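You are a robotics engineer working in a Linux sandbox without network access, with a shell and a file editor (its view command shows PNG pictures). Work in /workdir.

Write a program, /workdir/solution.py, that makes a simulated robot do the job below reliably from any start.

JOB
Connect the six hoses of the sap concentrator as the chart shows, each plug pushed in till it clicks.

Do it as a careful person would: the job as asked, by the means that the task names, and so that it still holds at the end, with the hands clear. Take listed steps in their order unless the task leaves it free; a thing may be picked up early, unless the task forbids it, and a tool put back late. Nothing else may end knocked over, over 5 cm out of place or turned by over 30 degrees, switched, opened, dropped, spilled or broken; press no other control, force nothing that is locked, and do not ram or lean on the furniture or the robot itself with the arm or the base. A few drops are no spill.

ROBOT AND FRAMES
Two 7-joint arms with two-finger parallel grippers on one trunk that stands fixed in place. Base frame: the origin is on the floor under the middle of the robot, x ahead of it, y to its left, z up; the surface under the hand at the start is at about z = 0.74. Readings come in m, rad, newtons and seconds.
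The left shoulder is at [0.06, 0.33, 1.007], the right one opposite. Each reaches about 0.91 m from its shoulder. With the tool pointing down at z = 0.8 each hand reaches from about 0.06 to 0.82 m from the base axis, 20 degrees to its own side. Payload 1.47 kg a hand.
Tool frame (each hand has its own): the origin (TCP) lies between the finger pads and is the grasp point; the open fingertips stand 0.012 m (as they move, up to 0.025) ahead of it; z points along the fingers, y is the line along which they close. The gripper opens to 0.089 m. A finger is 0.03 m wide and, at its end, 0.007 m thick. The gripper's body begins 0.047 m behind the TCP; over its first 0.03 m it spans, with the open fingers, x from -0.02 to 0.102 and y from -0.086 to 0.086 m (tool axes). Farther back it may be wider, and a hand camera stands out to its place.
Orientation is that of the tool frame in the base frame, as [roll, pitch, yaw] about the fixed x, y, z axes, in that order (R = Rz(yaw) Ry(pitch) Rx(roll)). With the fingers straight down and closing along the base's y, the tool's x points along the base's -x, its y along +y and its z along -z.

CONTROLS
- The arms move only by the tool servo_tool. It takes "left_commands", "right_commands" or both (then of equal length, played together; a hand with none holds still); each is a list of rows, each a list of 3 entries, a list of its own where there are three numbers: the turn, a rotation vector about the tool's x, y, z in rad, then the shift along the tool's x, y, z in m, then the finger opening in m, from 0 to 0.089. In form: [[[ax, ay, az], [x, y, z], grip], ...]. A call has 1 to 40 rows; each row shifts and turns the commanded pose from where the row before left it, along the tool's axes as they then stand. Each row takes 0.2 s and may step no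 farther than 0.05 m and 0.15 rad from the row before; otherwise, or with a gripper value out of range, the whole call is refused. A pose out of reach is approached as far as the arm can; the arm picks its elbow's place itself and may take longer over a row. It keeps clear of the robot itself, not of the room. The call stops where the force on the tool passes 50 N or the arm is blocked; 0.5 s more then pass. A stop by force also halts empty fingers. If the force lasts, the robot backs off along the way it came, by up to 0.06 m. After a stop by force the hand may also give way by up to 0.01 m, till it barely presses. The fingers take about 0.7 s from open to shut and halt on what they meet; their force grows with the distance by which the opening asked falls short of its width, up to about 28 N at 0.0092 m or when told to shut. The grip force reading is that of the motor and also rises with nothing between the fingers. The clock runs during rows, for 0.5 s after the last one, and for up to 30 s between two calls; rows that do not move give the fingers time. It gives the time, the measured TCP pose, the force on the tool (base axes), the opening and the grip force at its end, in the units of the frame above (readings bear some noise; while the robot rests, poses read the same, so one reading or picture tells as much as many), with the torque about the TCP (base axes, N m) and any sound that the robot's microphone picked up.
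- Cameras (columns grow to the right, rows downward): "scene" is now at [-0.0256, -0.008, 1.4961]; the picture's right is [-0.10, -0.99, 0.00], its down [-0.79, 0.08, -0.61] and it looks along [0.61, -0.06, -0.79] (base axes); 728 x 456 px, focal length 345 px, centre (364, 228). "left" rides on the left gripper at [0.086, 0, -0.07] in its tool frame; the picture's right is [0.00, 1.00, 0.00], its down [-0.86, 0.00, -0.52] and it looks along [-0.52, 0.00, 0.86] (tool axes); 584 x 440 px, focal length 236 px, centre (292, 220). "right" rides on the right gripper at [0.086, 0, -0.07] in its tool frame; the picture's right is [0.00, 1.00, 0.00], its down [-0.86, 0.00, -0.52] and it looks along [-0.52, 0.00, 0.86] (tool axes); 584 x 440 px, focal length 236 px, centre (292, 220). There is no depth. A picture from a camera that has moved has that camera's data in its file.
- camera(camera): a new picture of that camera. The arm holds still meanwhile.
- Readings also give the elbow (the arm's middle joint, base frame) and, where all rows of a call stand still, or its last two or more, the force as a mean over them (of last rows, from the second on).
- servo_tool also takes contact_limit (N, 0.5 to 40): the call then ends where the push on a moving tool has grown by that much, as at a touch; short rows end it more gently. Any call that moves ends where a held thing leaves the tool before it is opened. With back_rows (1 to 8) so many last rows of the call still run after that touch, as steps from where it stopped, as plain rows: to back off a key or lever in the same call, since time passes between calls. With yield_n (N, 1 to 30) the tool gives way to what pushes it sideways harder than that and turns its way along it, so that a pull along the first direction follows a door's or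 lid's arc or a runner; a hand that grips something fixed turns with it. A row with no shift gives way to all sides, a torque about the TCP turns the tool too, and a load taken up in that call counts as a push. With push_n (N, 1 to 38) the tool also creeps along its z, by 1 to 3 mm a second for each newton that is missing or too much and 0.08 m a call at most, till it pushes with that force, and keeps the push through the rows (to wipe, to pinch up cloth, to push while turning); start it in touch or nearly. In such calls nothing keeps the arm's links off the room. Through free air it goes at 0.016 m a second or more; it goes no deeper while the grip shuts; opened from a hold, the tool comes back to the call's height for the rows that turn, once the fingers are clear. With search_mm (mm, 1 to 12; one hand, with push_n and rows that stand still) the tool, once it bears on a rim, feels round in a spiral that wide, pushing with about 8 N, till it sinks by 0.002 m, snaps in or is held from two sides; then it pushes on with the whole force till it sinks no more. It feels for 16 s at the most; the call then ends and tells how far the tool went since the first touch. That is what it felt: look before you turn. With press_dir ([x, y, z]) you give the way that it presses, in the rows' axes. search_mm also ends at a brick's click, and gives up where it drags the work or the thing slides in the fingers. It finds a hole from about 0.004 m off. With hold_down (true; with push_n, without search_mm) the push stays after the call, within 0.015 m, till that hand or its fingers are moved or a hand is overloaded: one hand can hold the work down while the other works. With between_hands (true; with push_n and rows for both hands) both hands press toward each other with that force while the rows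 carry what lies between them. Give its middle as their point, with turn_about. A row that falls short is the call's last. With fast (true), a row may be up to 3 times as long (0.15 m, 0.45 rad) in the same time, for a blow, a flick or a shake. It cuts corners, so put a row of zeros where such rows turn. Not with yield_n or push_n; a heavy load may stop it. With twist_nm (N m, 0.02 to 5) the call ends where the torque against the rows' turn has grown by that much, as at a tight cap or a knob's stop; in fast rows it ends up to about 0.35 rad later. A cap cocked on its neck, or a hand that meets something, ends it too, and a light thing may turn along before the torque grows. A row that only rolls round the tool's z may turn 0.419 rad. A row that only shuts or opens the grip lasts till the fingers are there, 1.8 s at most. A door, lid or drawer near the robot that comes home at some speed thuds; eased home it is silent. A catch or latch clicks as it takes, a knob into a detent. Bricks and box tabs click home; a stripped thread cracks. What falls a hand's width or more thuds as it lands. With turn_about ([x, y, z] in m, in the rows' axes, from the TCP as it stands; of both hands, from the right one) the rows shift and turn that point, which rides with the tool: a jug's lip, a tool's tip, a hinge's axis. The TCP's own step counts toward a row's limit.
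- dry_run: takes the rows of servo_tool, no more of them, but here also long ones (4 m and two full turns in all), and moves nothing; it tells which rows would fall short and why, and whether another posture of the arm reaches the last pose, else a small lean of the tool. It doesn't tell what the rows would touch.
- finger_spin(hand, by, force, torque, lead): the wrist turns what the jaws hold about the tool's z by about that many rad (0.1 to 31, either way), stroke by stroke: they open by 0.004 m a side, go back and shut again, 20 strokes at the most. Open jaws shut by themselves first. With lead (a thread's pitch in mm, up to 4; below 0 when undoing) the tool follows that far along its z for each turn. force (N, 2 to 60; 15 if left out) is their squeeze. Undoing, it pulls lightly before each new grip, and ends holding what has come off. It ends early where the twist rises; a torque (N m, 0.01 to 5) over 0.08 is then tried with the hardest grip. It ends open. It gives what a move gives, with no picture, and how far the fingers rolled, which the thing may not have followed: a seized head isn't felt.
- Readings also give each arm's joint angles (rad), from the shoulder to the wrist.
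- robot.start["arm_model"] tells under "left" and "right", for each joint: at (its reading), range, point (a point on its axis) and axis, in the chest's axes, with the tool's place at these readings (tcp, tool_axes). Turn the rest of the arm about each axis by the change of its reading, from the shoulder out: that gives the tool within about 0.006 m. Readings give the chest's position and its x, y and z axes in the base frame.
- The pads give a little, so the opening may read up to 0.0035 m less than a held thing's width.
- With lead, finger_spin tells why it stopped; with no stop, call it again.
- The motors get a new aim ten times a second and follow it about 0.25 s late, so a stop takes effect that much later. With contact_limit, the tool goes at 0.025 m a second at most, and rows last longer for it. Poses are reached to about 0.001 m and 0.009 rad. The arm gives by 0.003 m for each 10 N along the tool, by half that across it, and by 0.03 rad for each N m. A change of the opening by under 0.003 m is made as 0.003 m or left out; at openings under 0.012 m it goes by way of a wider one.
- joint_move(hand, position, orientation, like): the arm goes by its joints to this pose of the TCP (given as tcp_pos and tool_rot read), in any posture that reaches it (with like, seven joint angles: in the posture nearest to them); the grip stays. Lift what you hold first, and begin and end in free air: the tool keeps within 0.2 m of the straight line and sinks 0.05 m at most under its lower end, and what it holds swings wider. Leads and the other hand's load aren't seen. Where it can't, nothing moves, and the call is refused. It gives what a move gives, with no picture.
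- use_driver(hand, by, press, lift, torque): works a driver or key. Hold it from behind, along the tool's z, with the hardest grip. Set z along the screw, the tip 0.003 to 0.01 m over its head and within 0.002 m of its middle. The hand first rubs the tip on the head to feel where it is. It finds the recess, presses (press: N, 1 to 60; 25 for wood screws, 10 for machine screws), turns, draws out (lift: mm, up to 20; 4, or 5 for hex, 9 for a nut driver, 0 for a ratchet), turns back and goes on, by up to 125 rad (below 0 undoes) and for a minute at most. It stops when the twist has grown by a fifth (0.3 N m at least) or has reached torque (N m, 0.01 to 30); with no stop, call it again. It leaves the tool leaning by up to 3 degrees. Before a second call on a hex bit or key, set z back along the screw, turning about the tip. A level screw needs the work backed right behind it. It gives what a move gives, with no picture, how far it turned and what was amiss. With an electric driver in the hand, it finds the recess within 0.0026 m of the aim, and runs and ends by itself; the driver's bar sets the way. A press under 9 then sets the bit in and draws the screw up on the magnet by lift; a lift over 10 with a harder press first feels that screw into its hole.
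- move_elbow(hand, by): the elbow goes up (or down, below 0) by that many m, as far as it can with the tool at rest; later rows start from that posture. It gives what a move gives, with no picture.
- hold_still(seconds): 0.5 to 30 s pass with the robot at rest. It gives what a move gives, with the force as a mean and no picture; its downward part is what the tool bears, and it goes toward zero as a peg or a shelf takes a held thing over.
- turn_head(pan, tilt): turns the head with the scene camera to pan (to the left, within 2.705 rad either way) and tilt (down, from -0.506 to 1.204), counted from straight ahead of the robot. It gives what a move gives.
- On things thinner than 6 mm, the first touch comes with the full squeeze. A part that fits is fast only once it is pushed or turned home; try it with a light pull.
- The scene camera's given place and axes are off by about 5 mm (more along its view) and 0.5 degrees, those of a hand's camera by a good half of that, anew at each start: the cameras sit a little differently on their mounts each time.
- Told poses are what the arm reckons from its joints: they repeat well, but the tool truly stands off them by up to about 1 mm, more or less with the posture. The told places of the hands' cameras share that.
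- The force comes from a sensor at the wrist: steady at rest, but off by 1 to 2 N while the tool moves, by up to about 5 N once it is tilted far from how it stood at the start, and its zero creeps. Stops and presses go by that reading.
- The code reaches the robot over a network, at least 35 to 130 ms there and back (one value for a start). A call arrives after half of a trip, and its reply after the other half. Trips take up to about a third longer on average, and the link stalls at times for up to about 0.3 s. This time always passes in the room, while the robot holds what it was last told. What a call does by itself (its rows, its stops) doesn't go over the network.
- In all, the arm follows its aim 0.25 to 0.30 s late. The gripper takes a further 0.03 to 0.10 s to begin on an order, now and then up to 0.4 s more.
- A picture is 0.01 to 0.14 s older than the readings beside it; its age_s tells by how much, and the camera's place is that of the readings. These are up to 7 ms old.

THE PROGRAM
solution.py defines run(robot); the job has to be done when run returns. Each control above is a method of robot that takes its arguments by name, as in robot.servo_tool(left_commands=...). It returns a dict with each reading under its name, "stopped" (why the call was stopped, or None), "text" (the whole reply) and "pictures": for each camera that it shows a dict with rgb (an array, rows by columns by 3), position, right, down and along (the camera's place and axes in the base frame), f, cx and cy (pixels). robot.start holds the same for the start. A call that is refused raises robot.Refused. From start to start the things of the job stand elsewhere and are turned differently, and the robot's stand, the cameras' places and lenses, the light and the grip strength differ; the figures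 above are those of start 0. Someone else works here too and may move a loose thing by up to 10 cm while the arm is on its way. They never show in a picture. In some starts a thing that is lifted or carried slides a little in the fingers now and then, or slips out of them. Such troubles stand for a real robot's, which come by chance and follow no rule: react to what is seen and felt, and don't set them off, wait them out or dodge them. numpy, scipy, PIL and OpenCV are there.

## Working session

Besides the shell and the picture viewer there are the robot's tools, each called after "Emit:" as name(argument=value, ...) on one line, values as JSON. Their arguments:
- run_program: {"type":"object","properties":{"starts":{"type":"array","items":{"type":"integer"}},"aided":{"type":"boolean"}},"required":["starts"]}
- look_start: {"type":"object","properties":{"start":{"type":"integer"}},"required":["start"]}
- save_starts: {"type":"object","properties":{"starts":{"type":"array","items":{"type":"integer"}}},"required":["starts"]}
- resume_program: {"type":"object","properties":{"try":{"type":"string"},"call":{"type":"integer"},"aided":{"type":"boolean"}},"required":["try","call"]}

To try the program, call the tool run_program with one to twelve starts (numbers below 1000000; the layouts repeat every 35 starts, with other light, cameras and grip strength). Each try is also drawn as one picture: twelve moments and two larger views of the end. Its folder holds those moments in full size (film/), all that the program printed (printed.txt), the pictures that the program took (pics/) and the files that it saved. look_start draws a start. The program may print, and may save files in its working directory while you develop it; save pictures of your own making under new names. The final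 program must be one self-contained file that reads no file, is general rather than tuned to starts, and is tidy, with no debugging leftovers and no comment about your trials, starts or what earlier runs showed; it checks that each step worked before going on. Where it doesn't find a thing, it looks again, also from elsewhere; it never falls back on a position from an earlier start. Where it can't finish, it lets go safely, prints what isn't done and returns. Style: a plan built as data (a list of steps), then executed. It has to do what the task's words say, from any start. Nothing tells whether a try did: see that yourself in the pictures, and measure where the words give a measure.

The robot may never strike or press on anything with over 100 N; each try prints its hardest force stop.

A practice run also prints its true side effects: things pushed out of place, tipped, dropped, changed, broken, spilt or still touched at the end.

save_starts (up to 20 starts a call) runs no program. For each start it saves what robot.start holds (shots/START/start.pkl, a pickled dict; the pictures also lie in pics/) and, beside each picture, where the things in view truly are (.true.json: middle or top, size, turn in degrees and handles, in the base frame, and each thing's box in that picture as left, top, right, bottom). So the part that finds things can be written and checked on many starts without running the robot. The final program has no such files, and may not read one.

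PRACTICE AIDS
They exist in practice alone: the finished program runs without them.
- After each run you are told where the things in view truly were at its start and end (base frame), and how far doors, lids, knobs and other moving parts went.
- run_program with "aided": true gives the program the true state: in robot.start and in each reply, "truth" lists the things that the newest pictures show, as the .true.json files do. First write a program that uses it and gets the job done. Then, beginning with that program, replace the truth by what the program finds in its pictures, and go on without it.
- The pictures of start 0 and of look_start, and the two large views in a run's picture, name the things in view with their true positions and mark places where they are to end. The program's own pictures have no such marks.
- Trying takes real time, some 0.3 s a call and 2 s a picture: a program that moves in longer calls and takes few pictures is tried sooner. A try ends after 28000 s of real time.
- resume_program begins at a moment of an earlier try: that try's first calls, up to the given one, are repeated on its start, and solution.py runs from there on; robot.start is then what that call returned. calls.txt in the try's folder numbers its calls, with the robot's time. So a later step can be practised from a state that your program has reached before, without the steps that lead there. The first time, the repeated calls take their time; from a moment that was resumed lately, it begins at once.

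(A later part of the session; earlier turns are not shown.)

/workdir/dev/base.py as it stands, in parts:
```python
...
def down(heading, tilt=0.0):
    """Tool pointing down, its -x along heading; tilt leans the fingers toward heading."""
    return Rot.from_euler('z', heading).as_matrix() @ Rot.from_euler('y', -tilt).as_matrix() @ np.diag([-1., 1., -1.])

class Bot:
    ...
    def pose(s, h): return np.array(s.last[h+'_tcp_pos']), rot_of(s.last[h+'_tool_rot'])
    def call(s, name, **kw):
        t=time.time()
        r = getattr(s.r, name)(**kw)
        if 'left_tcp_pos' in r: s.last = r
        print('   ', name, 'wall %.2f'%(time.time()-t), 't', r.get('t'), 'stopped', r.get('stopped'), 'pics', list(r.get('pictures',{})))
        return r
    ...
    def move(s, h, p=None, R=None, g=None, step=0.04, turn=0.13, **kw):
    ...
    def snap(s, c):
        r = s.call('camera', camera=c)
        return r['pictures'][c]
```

```bash
cd /workdir && ls -R runs/004_start0 | head -60; head -80 runs/004_start0/printed.txt; cat runs/004_start0/calls.txt | cut -c1-200 | head -8
```

```text
runs/004_start0:
calls.txt
film
film.png
pics
printed.txt
solution.py

runs/004_start0/film:
00_0s.png
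01_5s.png
02_5s.png
03_11s.png
04_11s.png
05_17s.png
06_17s.png
07_24s.png
08_24s.png
09_24s.png
10_24s.png
11_26s.png

runs/004_start0/pics:
000_left.json
000_left.png
000_right.json
000_right.png
000_scene.json
000_scene.png
002_left.json
002_left.png
004_left.json
004_left.png
006_left.json
006_left.png
009_left.json
009_left.png
011_left.json
011_left.png
016_right.json
016_right.png
019_right.json
019_right.png
021_right.json
021_right.png
023_right.json
023_right.png
026_scene.json
026_scene.png
    servo_tool wall 0.79 t 1.2 stopped None pics []
      at [0.4205, 0.2499, 0.9498] [3.141, -0.002, 3.142] q [1.159, -0.494, -0.846, 2.398, -0.405, 1.121, -2.581] F [0.0, 0.0, -0.2] w 0.0888 0.0
t: 1.2
left_tcp_pos: [0.4205, 0.2499, 0.9498]
left_tool_rot: [3.141, -0.002, 3.142]
left_contact_force: [0.0, 0.0, -0.2]
left_ft_torque: [0.0, 0.0, 0.01]
left_grip_width: 0.0888
left_grasp_force: 0.0
left_joint angles: [1.159, -0.494, -0.846, 2.398, -0.405, 1.121, -2.581]
left_elbow: [0.0529, 0.4452, 1.2819]
right_tcp_pos: [0.4077, -0.2185, 1.0308]
right_tool_rot: [-3.142, 0.002, -3.138]
right_contact_force: [0.1, 0.0, 0.1]
right_ft_torque: [0.0, 0.01, 0.0]
right_grip_width: 0.0888
right_grasp_force: 0.1
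right_joint angles: [1.131, -0.513, -0.663, 2.227, -0.316, 1.344, -2.539]
right_elbow: [0.0431, -0.441, 1.2818]
left joints allow a turn about the tool's z of: [1.047, -5.934]
chest position: [-0.0, -0.0001, 1.007]
chest axes: [[1.0, 0.0, 0.0], [0.0, 1.0, 0.0], [0.0, 0.0, 1.0]]
head pan, tilt: [-0.105, 0.915]
dict_keys(['stopped', 'text', 't', 'left_tcp_pos', 'left_tool_rot', 'left_contact_force', 'left_ft_torque', 'left_grip_width', 'left_grasp_force', 'left_joint angles', 'left_elbow', 'right_tcp_pos', 'right_tool_rot', 'right_contact_force', 'right_ft_torque', 'right_grip_width', 'right_grasp_force', 'right_joint angles', 'right_elbow', "left joints allow a turn about the tool's z of", 'chest position', 'chest axes', 'head pan, tilt', 'pictures'])
    camera wall 0.49 t None stopped None pics ['left']
taken
dict_keys(['stopped', 'text', 'taken', 'pictures'])
    servo_tool wall 1.01 t 2.9 stopped None pics []
      at [0.5402, 0.1996, 0.8607] [3.141, 0.0, 3.142] q [0.949, 0.293, -0.721, 2.08, 0.257, 0.853, -3.06] F [-0.1, 0.0, -0.1] w 0.0888 0.0
    camera wall 0.47 t None stopped None pics ['left']
    servo_tool wall 0.84 t 4.2 stopped None pics []
      at [0.56, 0.1002, 0.8402] [3.141, 0.002, -3.14] q [0.949, 0.482, -0.581, 1.869, 0.335, 0.887, -2.934] F [0.7, -0.1, 0.4] w 0.0888 0.0
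    camera wall 0.41 t None stopped None pics ['left']
    servo_tool wall 0.70 t 5.4 stopped None pics []
      at [0.5195, 0.1001, 0.8788] [-3.14, 0.003, -3.141] q [1.08, 0.302, -0.661, 1.998, 0.234, 0.911, -2.843] F [0.0, 0.3, -0.3] w 0.0888 0.0
    camera wall 0.50 t None stopped None pics ['left']
    servo_tool wall 1.19 t 7.5 stopped None pics []
      at [0.5696, -0.0001, 0.8418] [-3.142, 0.0, 3.14] q [0.998, 0.66, -0.539, 1.581, 0.382, 1.009, -2.8] F [0.0, -0.2, -0.2] w 0.0888 0.0
    camera wall 0.42 t None stopped None pics ['left']
    servo_tool wall 1.87 t 10.7 stopped None pics []
      at [0.4011, 0.2002, 0.9995] [-3.142, -0.002, 3.14] q [1.086, -0.469, -0.616, 2.307, -0.279, 1.239, -2.527] F [-0.1, 0.1, 0.0] w 0.0888 0.0
    servo_tool wall 1.82 t 13.4 stopped None pics []
      at [0.2999, 0.5503, 0.9993] [-3.138, 0.0, 3.14] q [0.784, -1.285, -0.916, 2.33, -0.894, 1.801, -2.991] F [0.3, -0.7, 0.0] w 0.0888 0.0
    servo_tool wall 1.35 t 15.6 stopped None pics []
      at [0.5793, -0.1197, 0.8596] [-3.14, -0.002, -3.138] q [1.033, 0.541, -0.759, 1.796, 0.438, 0.983, -3.049] F [0.2, 0.1, -0.1] w 0.0888 0.0
    camera wall 0.41 t None stopped None pics ['right']
    servo_tool wall 0.74 t 16.9 stopped None pics []
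      at [0.5499, -0.2007, 0.8993] [3.14, 0.0, 3.138] q [1.007, 0.271, -0.803, 2.0, 0.237, 0.963, -3.053] F [0.1, 0.1, -0.4] w 0.0888 0.1
    camera wall 0.50 t None stopped None pics ['right']
    servo_tool wall 0.89 t 18.4 stopped None pics []
      at [0.5996, -0.2798, 0.851] [3.141, -0.002, 3.138] q [0.126, 0.372, -0.035, 1.904, 0.017, 0.867, -3.056] F [0.2, -0.2, 0.0] w 0.0888 0.0
    camera wall 0.42 t None stopped None pics ['right']
    servo_tool wall 1.37 t 20.7 stopped None pics []
      at [0.6212, -0.4184, 0.8501] [3.141, 0.0, -3.142] q [-0.682, 0.534, 0.614, 1.773, -0.37, 0.951, -3.056] F [0.2, 0.0, 0.0] w 0.0888 0.0
    camera wall 1.50 t None stopped None pics ['right']
    servo_tool wall 2.02 t 24.2 stopped None pics []
      at [0.2999, -0.6026, 0.9994] [3.141, 0.002, -3.142] q [-2.295, 1.353, 2.175, 2.215, -1.011, 1.888, -3.061] F [0.3, 0.0, 0.1] w 0.0888 0.0
    camera wall 0.60 t None stopped None pics ['scene']
    dry_run wall 0.35 t None stopped None pics []
{'stopped': None, 'text': "right hand would fall short: row 2 (row 2: the arm would meet the robot's body; short by 0.0 m and 1.169 rad; another posture of the arm reaches the last pose)", 'right hand would fall short': "row 2 (row 2: the arm would meet the robot's body; short by 0.0 m and 1.169 rad; another posture of the arm reaches the last pose)", 'pictures': {}}
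    turn_head wall 0.64 t 25.6 stopped None pics []
t: 25.6
left_tcp_pos: [0.3002, 0.5496, 0.9999]
left_tool_rot: [-3.141, 0.0, 3.14]
left_contact_force: [-0.1, 0.2, -0.2]
left_ft_torque: [-0.03, -0.01, 0.0]
left_grip_width: 0.0888
left_grasp_force: 0.1
left_joint angles: [0.785, -1.281, -0.915, 2.332, -0.894, 1.799, -2.99]
left_elbow: [-0.1031, 0.551, 1.1219]
right_tcp_pos: [0.2999, -0.6026, 0.9993]
right_tool_rot: [3.141, 0.002, -3.142]
right_contact_force: [0.2, 0.0, 0.2]
right_ft_torque: [0.0, 0.03, 0.0]
right_grip_width: 0.0888
right_grasp_force: 0.1
right_joint angles: [-2.295, 1.353, 2.175, 2.215, -1.011, 1.888, -3.061]
right_elbow: [-0.0929, -0.568, 1.0991]
chest position: [-0.0, -0.0001, 1.007]
chest axes: [[1.0, 0.0, 0.0], [0.0, 1.0, 0.0], [0.0, 0.0, 1.0]]
1 1.2 s servo_tool
2 1.3 s camera
3 2.9 s servo_tool
4 3.0 s camera
5 4.2 s servo_tool
6 4.3 s camera
7 5.4 s servo_tool
8 5.5 s camera
```

View /workdir/runs/004_start0/film.png

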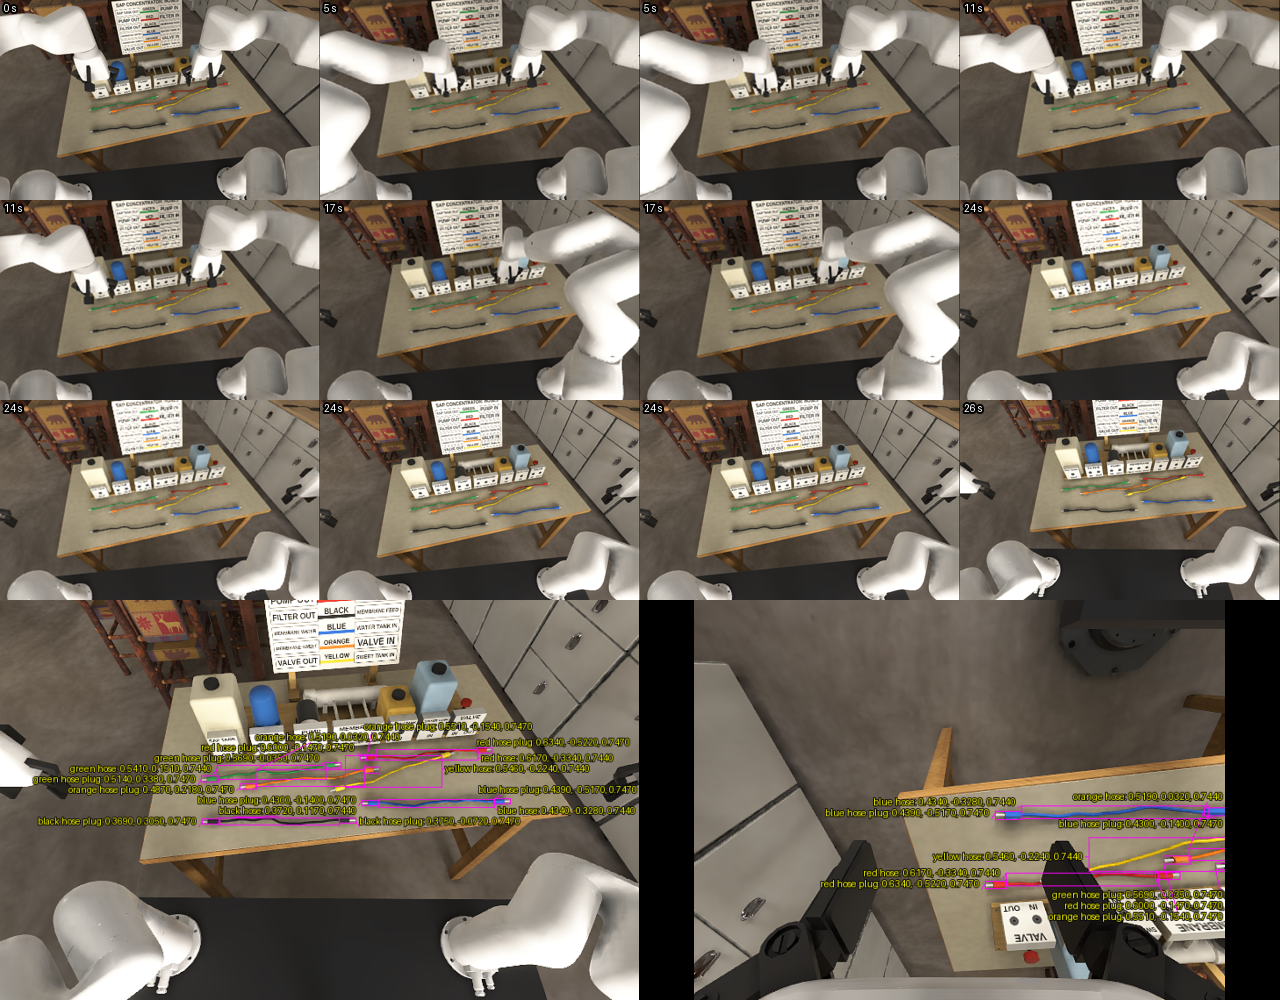

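```bash
cd /workdir && cat > dev/mont.py <<'E'
import sys, cv2, numpy as np
def mont(ims, out, cols=3, scale=1.0, labels=None):
    ims=[cv2.resize(i,None,fx=scale,fy=scale,interpolation=cv2.INTER_AREA if scale<1 else cv2.INTER_CUBIC) if scale!=1 else i.copy() for i in ims]
    H=max(i.shape[0] for i in ims); W=max(i.shape[1] for i in ims)
    rows=(len(ims)+cols-1)//cols
    o=np.zeros((rows*H,cols*W,3),np.uint8)
    for k,i in enumerate(ims):
        if labels: cv2.putText(i,str(labels[k]),(3,14),0,0.5,(0,255,255),1,cv2.LINE_AA)
        o[k//cols*H:k//cols*H+i.shape[0],k%cols*W:k%cols*W+i.shape[1]]=i
    cv2.imwrite(out,o)
if __name__=='__main__':
    out,cols,scale=sys.argv[1],int(sys.argv[2]),float(sys.argv[3])
    fs=sys.argv[4:]
    mont([cv2.imread(f) for f in fs],out,cols,scale,[f.split('/')[-1] for f in fs])
E
python3 dev/mont.py tmp/m0.png 3 1 runs/004_start0/pics/0{02,04,06,09,11}_left.png runs/004_start0/pics/0{16,19,21,23}_right.png
```

```text
(no output)
```

View /workdir/tmp/m0.png

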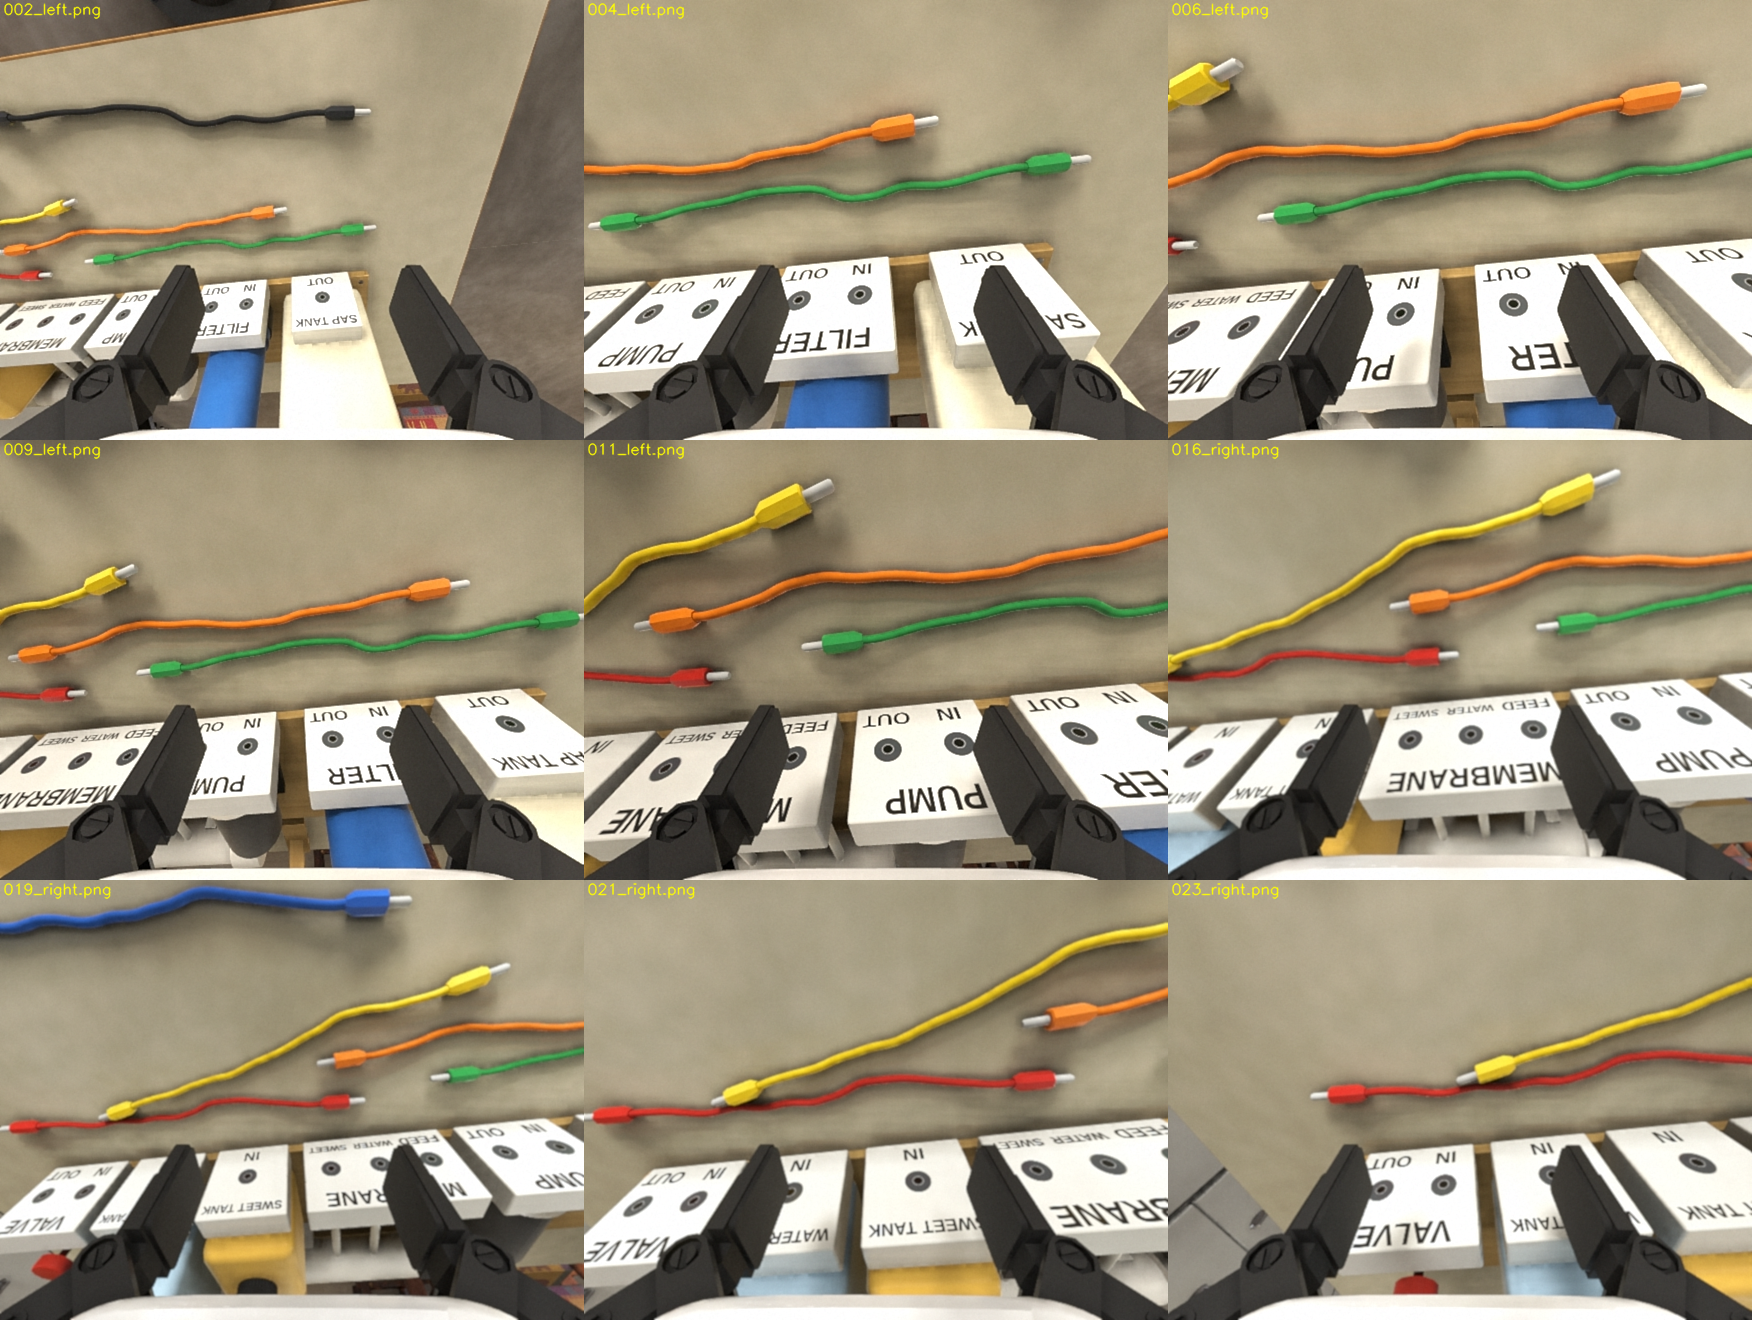

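```bash
cd /workdir && cat > dev/vis.py <<'E'
import json, cv2, numpy as np
def loadpic(f):
    p={k:(np.array(v) if isinstance(v,list) else v) for k,v in json.load(open(f[:-4]+'.json')).items()}
    p['rgb']=cv2.imread(f)[:,:,::-1].copy(); return p
def ray(p,uv):
    d=p['along']+p['right']*(uv[0]-p['cx'])/p['f']+p['down']*(uv[1]-p['cy'])/p['f']; return d/np.linalg.norm(d)
def proj(p,P):
    d=np.asarray(P)-p['position']; z=d@p['along']
    return np.stack([p['cx']+p['f']*(d@p['right'])/z,p['cy']+p['f']*(d@p['down'])/z],-1)
def tri(obs):
    A=np.zeros((3,3));b=np.zeros(3)
    for p,uv in obs:
        d=ray(p,uv);M=np.eye(3)-np.outer(d,d);A+=M;b+=M@p['position']
    X=np.linalg.solve(A,b)
    return X,[np.round(proj(p,X)-uv,1) for p,uv in obs]
E
cat > tmp/t1.py <<'E'
import sys; sys.path.insert(0,'dev')
from vis import *
from mont import mont
D='runs/004_start0/pics/'
fs=['002_left','004_left','006_left','009_left','011_left','016_right','019_right','021_right','023_right']
P={f[:3]:loadpic(D+f+'.png') for f in fs}
def blob(p,uv):
    g=p['rgb'].mean(2)
    m=(g<170).astype(np.uint8)
    cs,_=cv2.findContours(m,cv2.RETR_LIST,cv2.CHAIN_APPROX_NONE)
    best=None
    for c in cs:
        if len(c)>20 and len(c)<130 and cv2.pointPolygonTest(c,uv,False)>0:
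            if best is None or len(c)>len(best): best=c
    e=cv2.fitEllipse(best); return np.array(e[0])+0.5,e
S={'sap':{'002':(322,297),'009':(510,283)},
'fin':{'002':(246,303),'004':(276,294),'011':(566,283)},
'fout':{'004':(215,299),'006':(347,303),'009':(332,299),'011':(494,293)},
'pin':{'004':(121,307),'006':(235,313),'009':(247,306),'011':(374,302),'016':(526,275)},
'pout':{'004':(57,312),'011':(303,308),'016':(456,281)},
'feed':{'002':(78,318),'006':(75,326),'016':(366,289)},
'water':{'002':(46,321),'009':(80,320),'016':(302,294),'021':(519,283)},
'sweet':{'009':(33,324),'011':(81,328),'016':(242,299),'019':(331,288),'021':(450,289)},
'stank':{'019':(247,296),'021':(334,301),'023':(528,282)},
'vin':{'019':(85,311),'021':(109,321),'023':(275,305)},
'vout':{'019':(44,315),'021':(53,326)}}
X={}
for k,o in S.items():
    obs=[]
    for f,uv in o.items():
        try: obs.append((P[f],blob(P[f],uv)[0]))
        except Exception as e: print('x',k,f)
    X[k],res=tri(obs); print(k,np.round(X[k],4),res)
A=np.array(list(X.values()));d=A[-1]-A[0];d/=np.linalg.norm(d);print(d)
for k in X: print(k,round((X[k]-A[0])@d,4))
mont([P['011']['rgb'][240:420,250:420,::-1],P['011']['rgb'][20:120,150:270,::-1],P['011']['rgb'][150:260,30:290,::-1]],'tmp/z0.png',2,3.5)
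E
python3 tmp/t1.py
```

```text
sap [0.5892 0.2905 0.8013] [array([0. , 0.2]), array([-0.1, -0.4])]
fin [0.6037 0.1861 0.8001] [array([-0., -0.]), array([-0. , -0.7]), array([0.3, 0.9])]
x fout 004
fout [0.6084 0.1362 0.8017] [array([0.3, 1.3]), array([-0.1, -0.7]), array([-0.2, -0.3])]
x pin 011
pin [0.6199 0.0566 0.8004] [array([ 0.4, -0.9]), array([0.1, 0.8]), array([-0.3, -1. ]), array([0.7, 1.4])]
x pout 004
pout [0.6264 0.0078 0.8   ] [array([-0.2, -1.1]), array([0.4, 1. ])]
feed [ 0.6335 -0.0614  0.8012] [array([-0.3, -0.5]), array([0.7, 0.3]), array([0.1, 0.6])]
water [ 0.6412 -0.1112  0.8006] [array([ 0.4, -0.3]), array([ 1.2, -1.4]), array([-1.9,  1.5]), array([2.5, 0.6])]
sweet [ 0.6473 -0.1603  0.8007] [array([ 1.7, -1.5]), array([ 1.2, -1.1]), array([-2.7,  1.3]), array([0. , 0.6]), array([2.3, 0.6])]
stank [ 0.6613 -0.2465  0.7975] [array([0.1, 0.2]), array([-0.2, -0. ]), array([-0. , -0.3])]
vin [ 0.686  -0.4297  0.7966] [array([0.3, 0. ]), array([-0.4,  0.1]), array([ 0. , -0.1])]
vout [ 0.6883 -0.4744  0.7996] [array([ 0.3, -0.2]), array([-0.4,  0.3])]
[ 0.12841626 -0.99171768 -0.00230227]
sap 0.0
fin 0.1053
fout 0.1555
pin 0.2359
pout 0.2852
feed 0.3547
water 0.4051
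sweet 0.4545
stank 0.5417
vin 0.7267
vout 0.7712
```

View /workdir/tmp/z0.png

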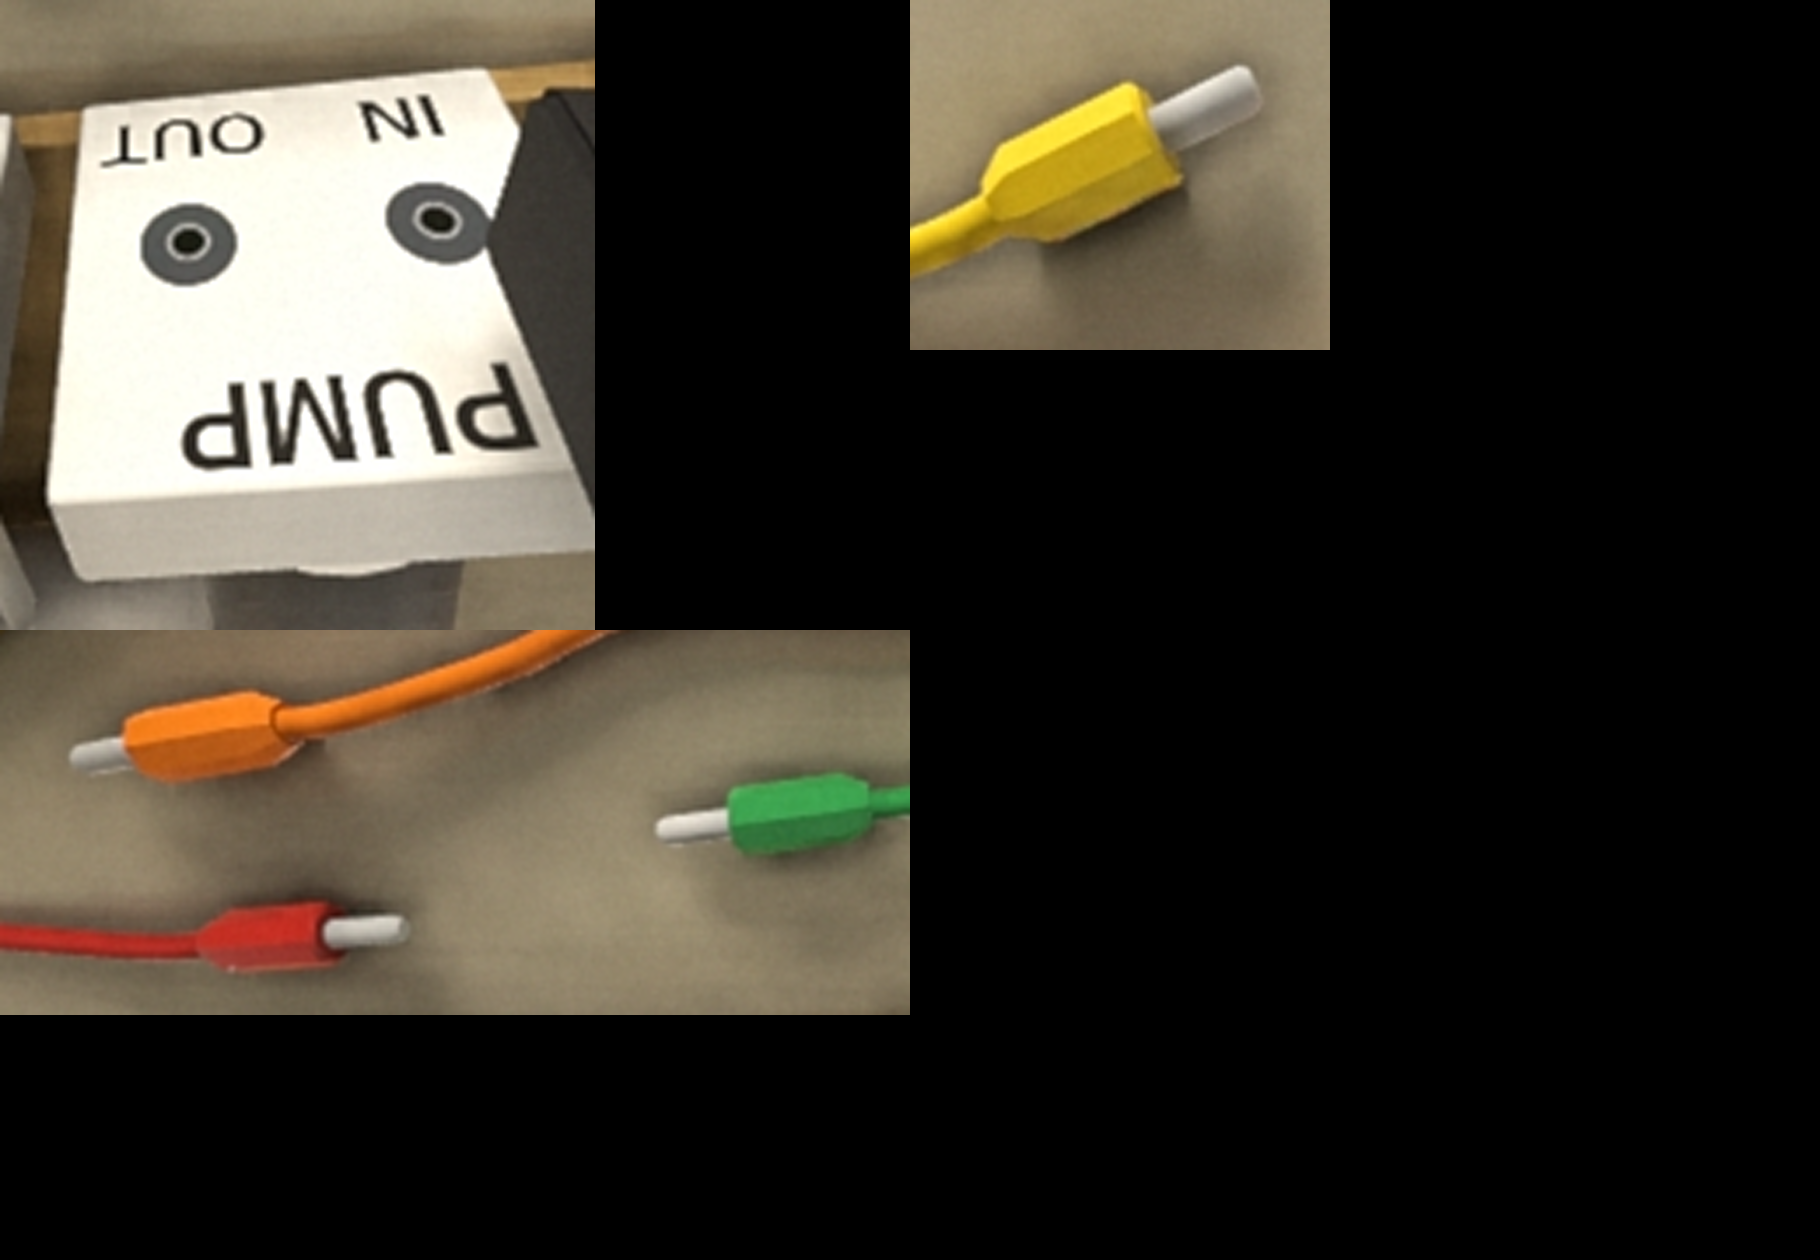

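```bash
cd /workdir && cat > tmp/t2.py <<'E'
import sys; sys.path.insert(0,'dev')
from vis import *
from mont import mont
D='runs/004_start0/pics/'
fs=['002_left','004_left','006_left','009_left','011_left','016_right','019_right','021_right','023_right','026_scene']
P={f[:3]:loadpic(D+f+'.png') for f in fs}
O=np.array([0.5892,0.2905,0.800]);u=np.array([0.1284,-0.9917,0]);n=np.array([0.9917,0.1284,0])
def rect(p,tilt,s0,s1,h0=-0.07,h1=0.09,res=0.0005):
    up=np.array([0,0,1])*np.cos(tilt)+n*np.sin(tilt)
    s,h=np.meshgrid(np.arange(s0,s1,res),np.arange(h1,h0,-res))
    uv=proj(p,O+s[...,None]*u+h[...,None]*up).astype(np.float32)-0.5
    return cv2.remap(p['rgb'],uv[...,0],uv[...,1],cv2.INTER_LINEAR)
def ncc(a,b):
    a=a.mean(2);b=b.mean(2);a=a-a.mean();b=b-b.mean();return (a*b).sum()/np.sqrt((a*a).sum()*(b*b).sum())
for t in range(-10,50,3):
    t=np.radians(t)
    print(round(np.degrees(t)),round(ncc(rect(P['002'],t,-0.04,0.04,-0.035,0.05),rect(P['009'],t,-0.04,0.04,-0.035,0.05)),3),round(ncc(rect(P['011'],t,0.25,0.3,-0.035,0.05),rect(P['016'],t,0.25,0.3,-0.035,0.05)),3),round(ncc(rect(P['011'],t,0.25,0.3,-0.035,0.05),rect(P['004'],t,0.25,0.3,-0.035,0.05)),3))
t=np.radians(float(sys.argv[1]))
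mont([rect(P[k],t,-0.07,0.83)[:,:,::-1] for k in ['002','016','023','026']],'tmp/z0.png',1)
E
python3 tmp/t2.py 0
```

```text
-10 0.468 0.603 0.404
-7 0.456 0.523 0.488
-4 0.457 0.5 0.432
-1 0.575 0.662 0.735
2 0.577 0.691 0.642
5 0.47 0.529 0.531
8 0.469 0.452 0.597
11 0.493 0.49 0.554
14 0.504 0.545 0.467
17 0.524 0.582 0.623
20 0.555 0.601 0.604
23 0.582 0.595 0.533
26 0.596 0.578 0.52
29 0.603 0.565 0.552
32 0.603 0.56 0.575
35 0.597 0.558 0.529
38 0.596 0.544 0.475
41 0.6 0.517 0.465
44 0.592 0.488 0.47
47 0.571 0.465 0.445
```

View /workdir/tmp/z0.png

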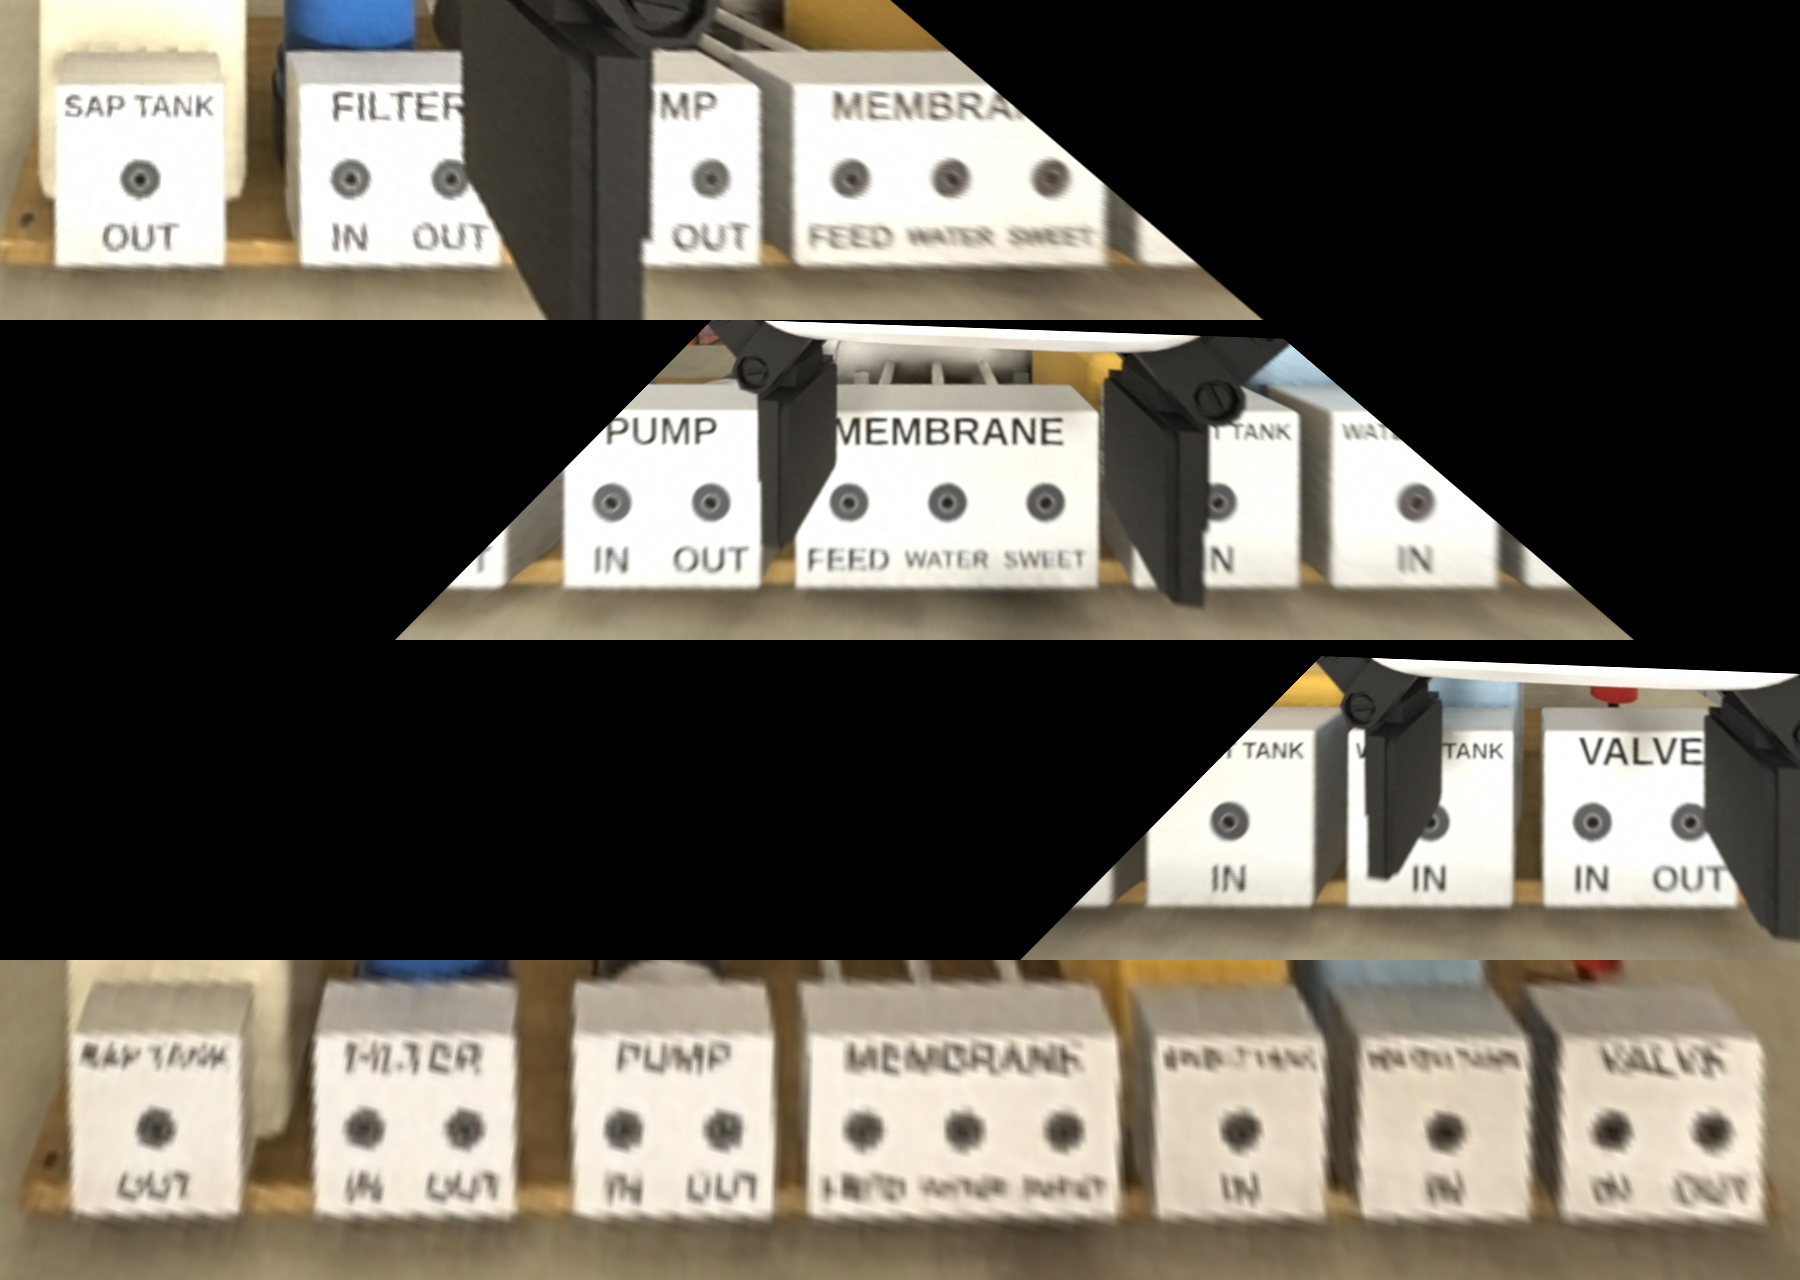

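```bash
cd /workdir && cat > dev/e2.py <<'E'
def run(robot):
    b=Bot(robot)
    print([ (t['name'],t['centre']) for t in robot.start['truth'] if 'green' in t['name']])
    h=np.radians(100); a=np.array([np.cos(h),np.sin(h),0])
    c=np.array([0.514,0.338,0.747])
    g=c-a*0.010
    b.move('right',[0.45,-0.1,0.95],down(np.radians(60),0.6))
    b.move('left',[g[0],g[1],0.90],down(h),g=0.032)
    b.snap('left'); b.snap('right')
    b.move('left',[g[0],g[1],0.80],down(h)); b.snap('left')
    r=b.move('left',[g[0],g[1],0.755],down(h),step=0.005,contact_limit=4); print(r['text'])
    p,R=b.pose('left')
    b.move('left',p+[0,0,0.004],down(h)); b.snap('left')
    r=b.move('left',g=0.0); print(r['text']); b.snap('left')
    b.move('left',[g[0],g[1],0.85],down(h),step=0.02); b.snap('left'); b.snap('right'); b.snap('scene')
    H=np.radians(7.4); n=np.array([np.cos(H),np.sin(H),0]); S=np.array([0.5892,0.2905,0.8005])
    b.move('left',S-n*0.11+[0,0,0.04],down(H),step=0.02,turn=0.1); b.snap('left'); b.snap('right'); b.snap('scene')
    b.move('left',S-n*0.07+[0,0,0.019],down(H),step=0.02,turn=0.1); b.snap('left')
    r=b.move('left',S-n*0.045+[0,0,0.019],down(H),step=0.02,turn=0.1); b.snap('left'); r=b.call('camera',camera='right')
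    print([ t for t in r['truth'] if 'green' in t['name']])
E
cat dev/base.py dev/e2.py > solution.py
```

```text
(no output)
```

Emit:
run_program(starts=[0], aided=true)

```text
start 0: the program ran to its end; ended at 22 s after 24 calls; force stops 0; side effects: sap green hose a is still touched; picture: runs/005_start0/film.png
truly, at the start (base frame, m): green hose middle [0.541, 0.151, 0.744]; green hose plug middle [0.514, 0.338, 0.747], turned 10.0 degrees; green hose plug middle [0.569, -0.035, 0.747], turned 9.0 degrees; red hose middle [0.617, -0.334, 0.744]; red hose plug middle [0.6, -0.147, 0.747], turned 7.0 degrees; red hose plug middle [0.634, -0.522, 0.747], turned 7.0 degrees; black hose middle [0.372, 0.117, 0.744]; black hose plug middle [0.369, 0.305, 0.747], turned 2.0 degrees; black hose plug middle [0.375, -0.072, 0.747], turned 2.0 degrees; blue hose middle [0.434, -0.328, 0.744]; blue hose plug middle [0.43, -0.14, 0.747], turned 3.0 degrees; blue hose plug middle [0.439, -0.517, 0.747], turned 3.0 degrees; orange hose middle [0.519, 0.032, 0.744]; orange hose plug middle [0.487, 0.218, 0.747], turned 12.0 degrees; orange hose plug middle [0.551, -0.154, 0.747], turned 12.0 degrees; yellow hose middle [0.546, -0.224, 0.744]
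truly, at the end (base frame, m): green hose middle [0.489, 0.153, 0.763]; green hose plug middle [0.554, 0.287, 0.798], turned -160.0 degrees; green hose plug middle [0.554, -0.007, 0.748], turned -135.0 degrees; red hose middle [0.617, -0.334, 0.744]; red hose plug middle [0.6, -0.147, 0.747], turned 7.0 degrees; black hose middle [0.372, 0.117, 0.744]; black hose plug middle [0.369, 0.305, 0.747], turned 2.0 degrees; black hose plug middle [0.375, -0.072, 0.747], turned 2.0 degrees; blue hose middle [0.434, -0.328, 0.744]; blue hose plug middle [0.43, -0.14, 0.747], turned 3.0 degrees; blue hose plug middle [0.439, -0.517, 0.747], turned 3.0 degrees; orange hose middle [0.519, 0.032, 0.744]; orange hose plug middle [0.487, 0.218, 0.747], turned 10.0 degrees; orange hose plug middle [0.551, -0.154, 0.747], turned 10.0 degrees; yellow hose middle [0.546, -0.224, 0.744]; yellow hose plug middle [0.48, -0.048, 0.747], turned 24.0 degrees
ft_grasp_force: 28.5
left_joint angles: [0.744, 0.415, -0.721, 2.276, 0.48, 0.606, -1.731]
left_elbow: [0.1971, 0.2511, 1.259]
right_tcp_pos: [0.4502, -0.0999, 0.9496]
right_tool_rot: [-3.14, 0.597, -2.096]
right_contact_force: [0.0, 0.1, 0.3]
right_mean force: [0.04, 0.07, 0.26]
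right_ft_torque: [-0.02, 0.01, -0.02]
right_grip_width: 0.0888
right_grasp_force: 0.0
right_joint angles: [1.724, -0.935, -1.285, 2.532, -1.025, 0.609, -3.058]
right_elbow: [0.144, -0.5469, 1.1931]
left joints allow a turn about the tool's z of: [1.571, -5.236]
chest position: [-0.0, -0.0001, 1.007]
chest axes: [[1.0, 0.0, 0.0], [0.0, 1.0, 0.0], [0.0, 0.0, 1.0]]
head pan, tilt: [-0.105, 0.915]
    camera wall 0.47 t None stopped None pics ['left']
    servo_tool wall 2.76 t 14.4 stopped None pics []
      at [0.5151, 0.3285, 0.8498] [-3.142, -0.007, -1.401] q [0.853, 0.183, -0.866, 2.26, 0.209, 0.771, -1.555] F [-0.1, 0.1, -0.1] w 0.0139 27.9
    camera wall 0.52 t None stopped None pics ['left']
    camera wall 0.49 t None stopped None pics ['right']
    camera wall 0.50 t None stopped None pics ['scene']
    servo_tool wall 9.88 t 18.8 stopped None pics []
      at [0.4806, 0.2759, 0.8398] [3.136, 0.002, -3.005] q [0.763, 0.061, -0.634, 2.388, 0.047, 0.705, -2.911] F [0.1, 0.0, -0.2] w 0.0139 27.8
    camera wall 0.63 t None stopped None pics ['left']
    camera wall 0.68 t None stopped None pics ['right']
    camera wall 0.61 t None stopped None pics ['scene']
    servo_tool wall 2.69 t 20.3 stopped None pics []
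      at [0.5202, 0.2815, 0.8188] [-3.136, -0.002, -3.015] q [0.646, 0.241, -0.546, 2.251, 0.202, 0.695, -3.06] F [0.1, -0.1, 0.2] w 0.0139 28.2
    camera wall 0.55 t None stopped None pics ['left']
    servo_tool wall 1.98 t 21.5 stopped None pics []
      at [0.5448, 0.2849, 0.8201] [3.138, 0.0, -3.014] q [0.548, 0.3, -0.464, 2.155, 0.195, 0.726, -3.06] F [-0.1, 0.1, -0.1] w 0.0139 27.2
    camera wall 0.55 t None stopped None pics ['left']
    camera wall 0.54 t None stopped None pics ['right']
[{'name': 'green hose', 'centre': [0.489, 0.153, 0.763], 'corners': [[0.533, 0.284, 0.798], [0.499, 0.269, 0.793], [0.541, 0.009, 0.749], [0.541, 0.009, 0.749]], 'top_z': 0.798}, {'name': 'green hose plug', 'centre': [0.554, 0.287, 0.798], 'size': [0.014, 0.014, 0.047], 'yaw': -160.0, 'tilt': 90, 'foot_top_z': [0.791, 0.805]}, {'name': 'green hose plug', 'centre': [0.554, -0.007, 0.748], 'size': [0.014, 0.014, 0.047], 'yaw': -135.0, 'tilt': 86, 'foot_top_z': [0.737, 0.759]}]
```

```bash
cd /workdir && grep -E "wall|  at |sound|stopped" runs/005_start0/printed.txt | head -30; ls runs/005_start0/pics/*.png; python3 dev/mont.py tmp/m0.png 4 0.7 $(ls runs/005_start0/pics/*.png | grep -v /000)
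```

```text
    servo_tool wall 1.93 t 2.8 stopped None pics []
      at [0.4501, -0.0997, 0.9495] [-3.14, 0.598, -2.095] q [1.724, -0.937, -1.286, 2.532, -1.026, 0.609, -3.058] F [0.1, -0.3, -0.2] w 0.0888 0.1
    servo_tool wall 2.35 t 6.2 stopped None pics []
      at [0.5162, 0.3281, 0.8997] [3.136, -0.002, -1.394] q [0.901, 0.065, -0.908, 2.197, 0.068, 0.909, -1.443] F [-0.1, -0.3, 0.4] w 0.0319 0.0
    camera wall 0.63 t None stopped None pics ['left']
    camera wall 0.58 t None stopped None pics ['right']
    servo_tool wall 0.95 t 7.9 stopped None pics []
      at [0.5161, 0.3284, 0.7995] [-3.137, 0.002, -1.398] q [0.815, 0.333, -0.808, 2.281, 0.393, 0.658, -1.679] F [0.2, -0.3, -0.1] w 0.0319 0.1
    camera wall 0.41 t None stopped None pics ['left']
    servo_tool wall 1.53 t 10.5 stopped stopped in row 9 (left hand): the force on the tool changed by as much as was asked; the commanded pose now lies on the row's line, as far along as the tool got pics []
      at [0.5153, 0.3281, 0.7649] [-3.138, 0.002, -1.4] q [0.735, 0.421, -0.709, 2.283, 0.497, 0.586, -1.752] F [-0.3, 0.0, 1.3] w 0.0319 0.1
stopped in row 9 (left hand): the force on the tool changed by as much as was asked; the commanded pose now lies on the row's line, as far along as the tool got
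    servo_tool wall 0.55 t 11.3 stopped None pics []
      at [0.5154, 0.3279, 0.769] [3.138, 0.003, -1.391] q [0.744, 0.414, -0.721, 2.276, 0.48, 0.606, -1.731] F [0.3, -0.2, 0.1] w 0.0319 0.0
    camera wall 0.55 t None stopped None pics ['left']
    servo_tool wall 1.48 t 12.7 stopped None pics []
      at [0.5154, 0.3281, 0.7688] [3.138, 0.003, -1.391] q [0.744, 0.415, -0.721, 2.276, 0.48, 0.606, -1.731] F [0.2, -0.1, 0.1] w 0.0139 28.5
    camera wall 0.47 t None stopped None pics ['left']
    servo_tool wall 2.76 t 14.4 stopped None pics []
      at [0.5151, 0.3285, 0.8498] [-3.142, -0.007, -1.401] q [0.853, 0.183, -0.866, 2.26, 0.209, 0.771, -1.555] F [-0.1, 0.1, -0.1] w 0.0139 27.9
    camera wall 0.52 t None stopped None pics ['left']
    camera wall 0.49 t None stopped None pics ['right']
    camera wall 0.50 t None stopped None pics ['scene']
    servo_tool wall 9.88 t 18.8 stopped None pics []
      at [0.4806, 0.2759, 0.8398] [3.136, 0.002, -3.005] q [0.763, 0.061, -0.634, 2.388, 0.047, 0.705, -2.911] F [0.1, 0.0, -0.2] w 0.0139 27.8
    camera wall 0.63 t None stopped None pics ['left']
    camera wall 0.68 t None stopped None pics ['right']
    camera wall 0.61 t None stopped None pics ['scene']
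    servo_tool wall 2.69 t 20.3 stopped None pics []
      at [0.5202, 0.2815, 0.8188] [-3.136, -0.002, -3.015] q [0.646, 0.241, -0.546, 2.251, 0.202, 0.695, -3.06] F [0.1, -0.1, 0.2] w 0.0139 28.2
runs/005_start0/pics/000_left.png
runs/005_start0/pics/000_right.png
runs/005_start0/pics/000_scene.png
runs/005_start0/pics/004_left.png
runs/005_start0/pics/005_right.png
runs/005_start0/pics/007_left.png
runs/005_start0/pics/011_left.png
runs/005_start0/pics/013_left.png
runs/005_start0/pics/015_left.png
runs/005_start0/pics/016_right.png
runs/005_start0/pics/017_scene.png
runs/005_start0/pics/019_left.png
runs/005_start0/pics/020_right.png
runs/005_start0/pics/021_scene.png
runs/005_start0/pics/023_left.png
runs/005_start0/pics/025_left.png
runs/005_start0/pics/026_right.png
```

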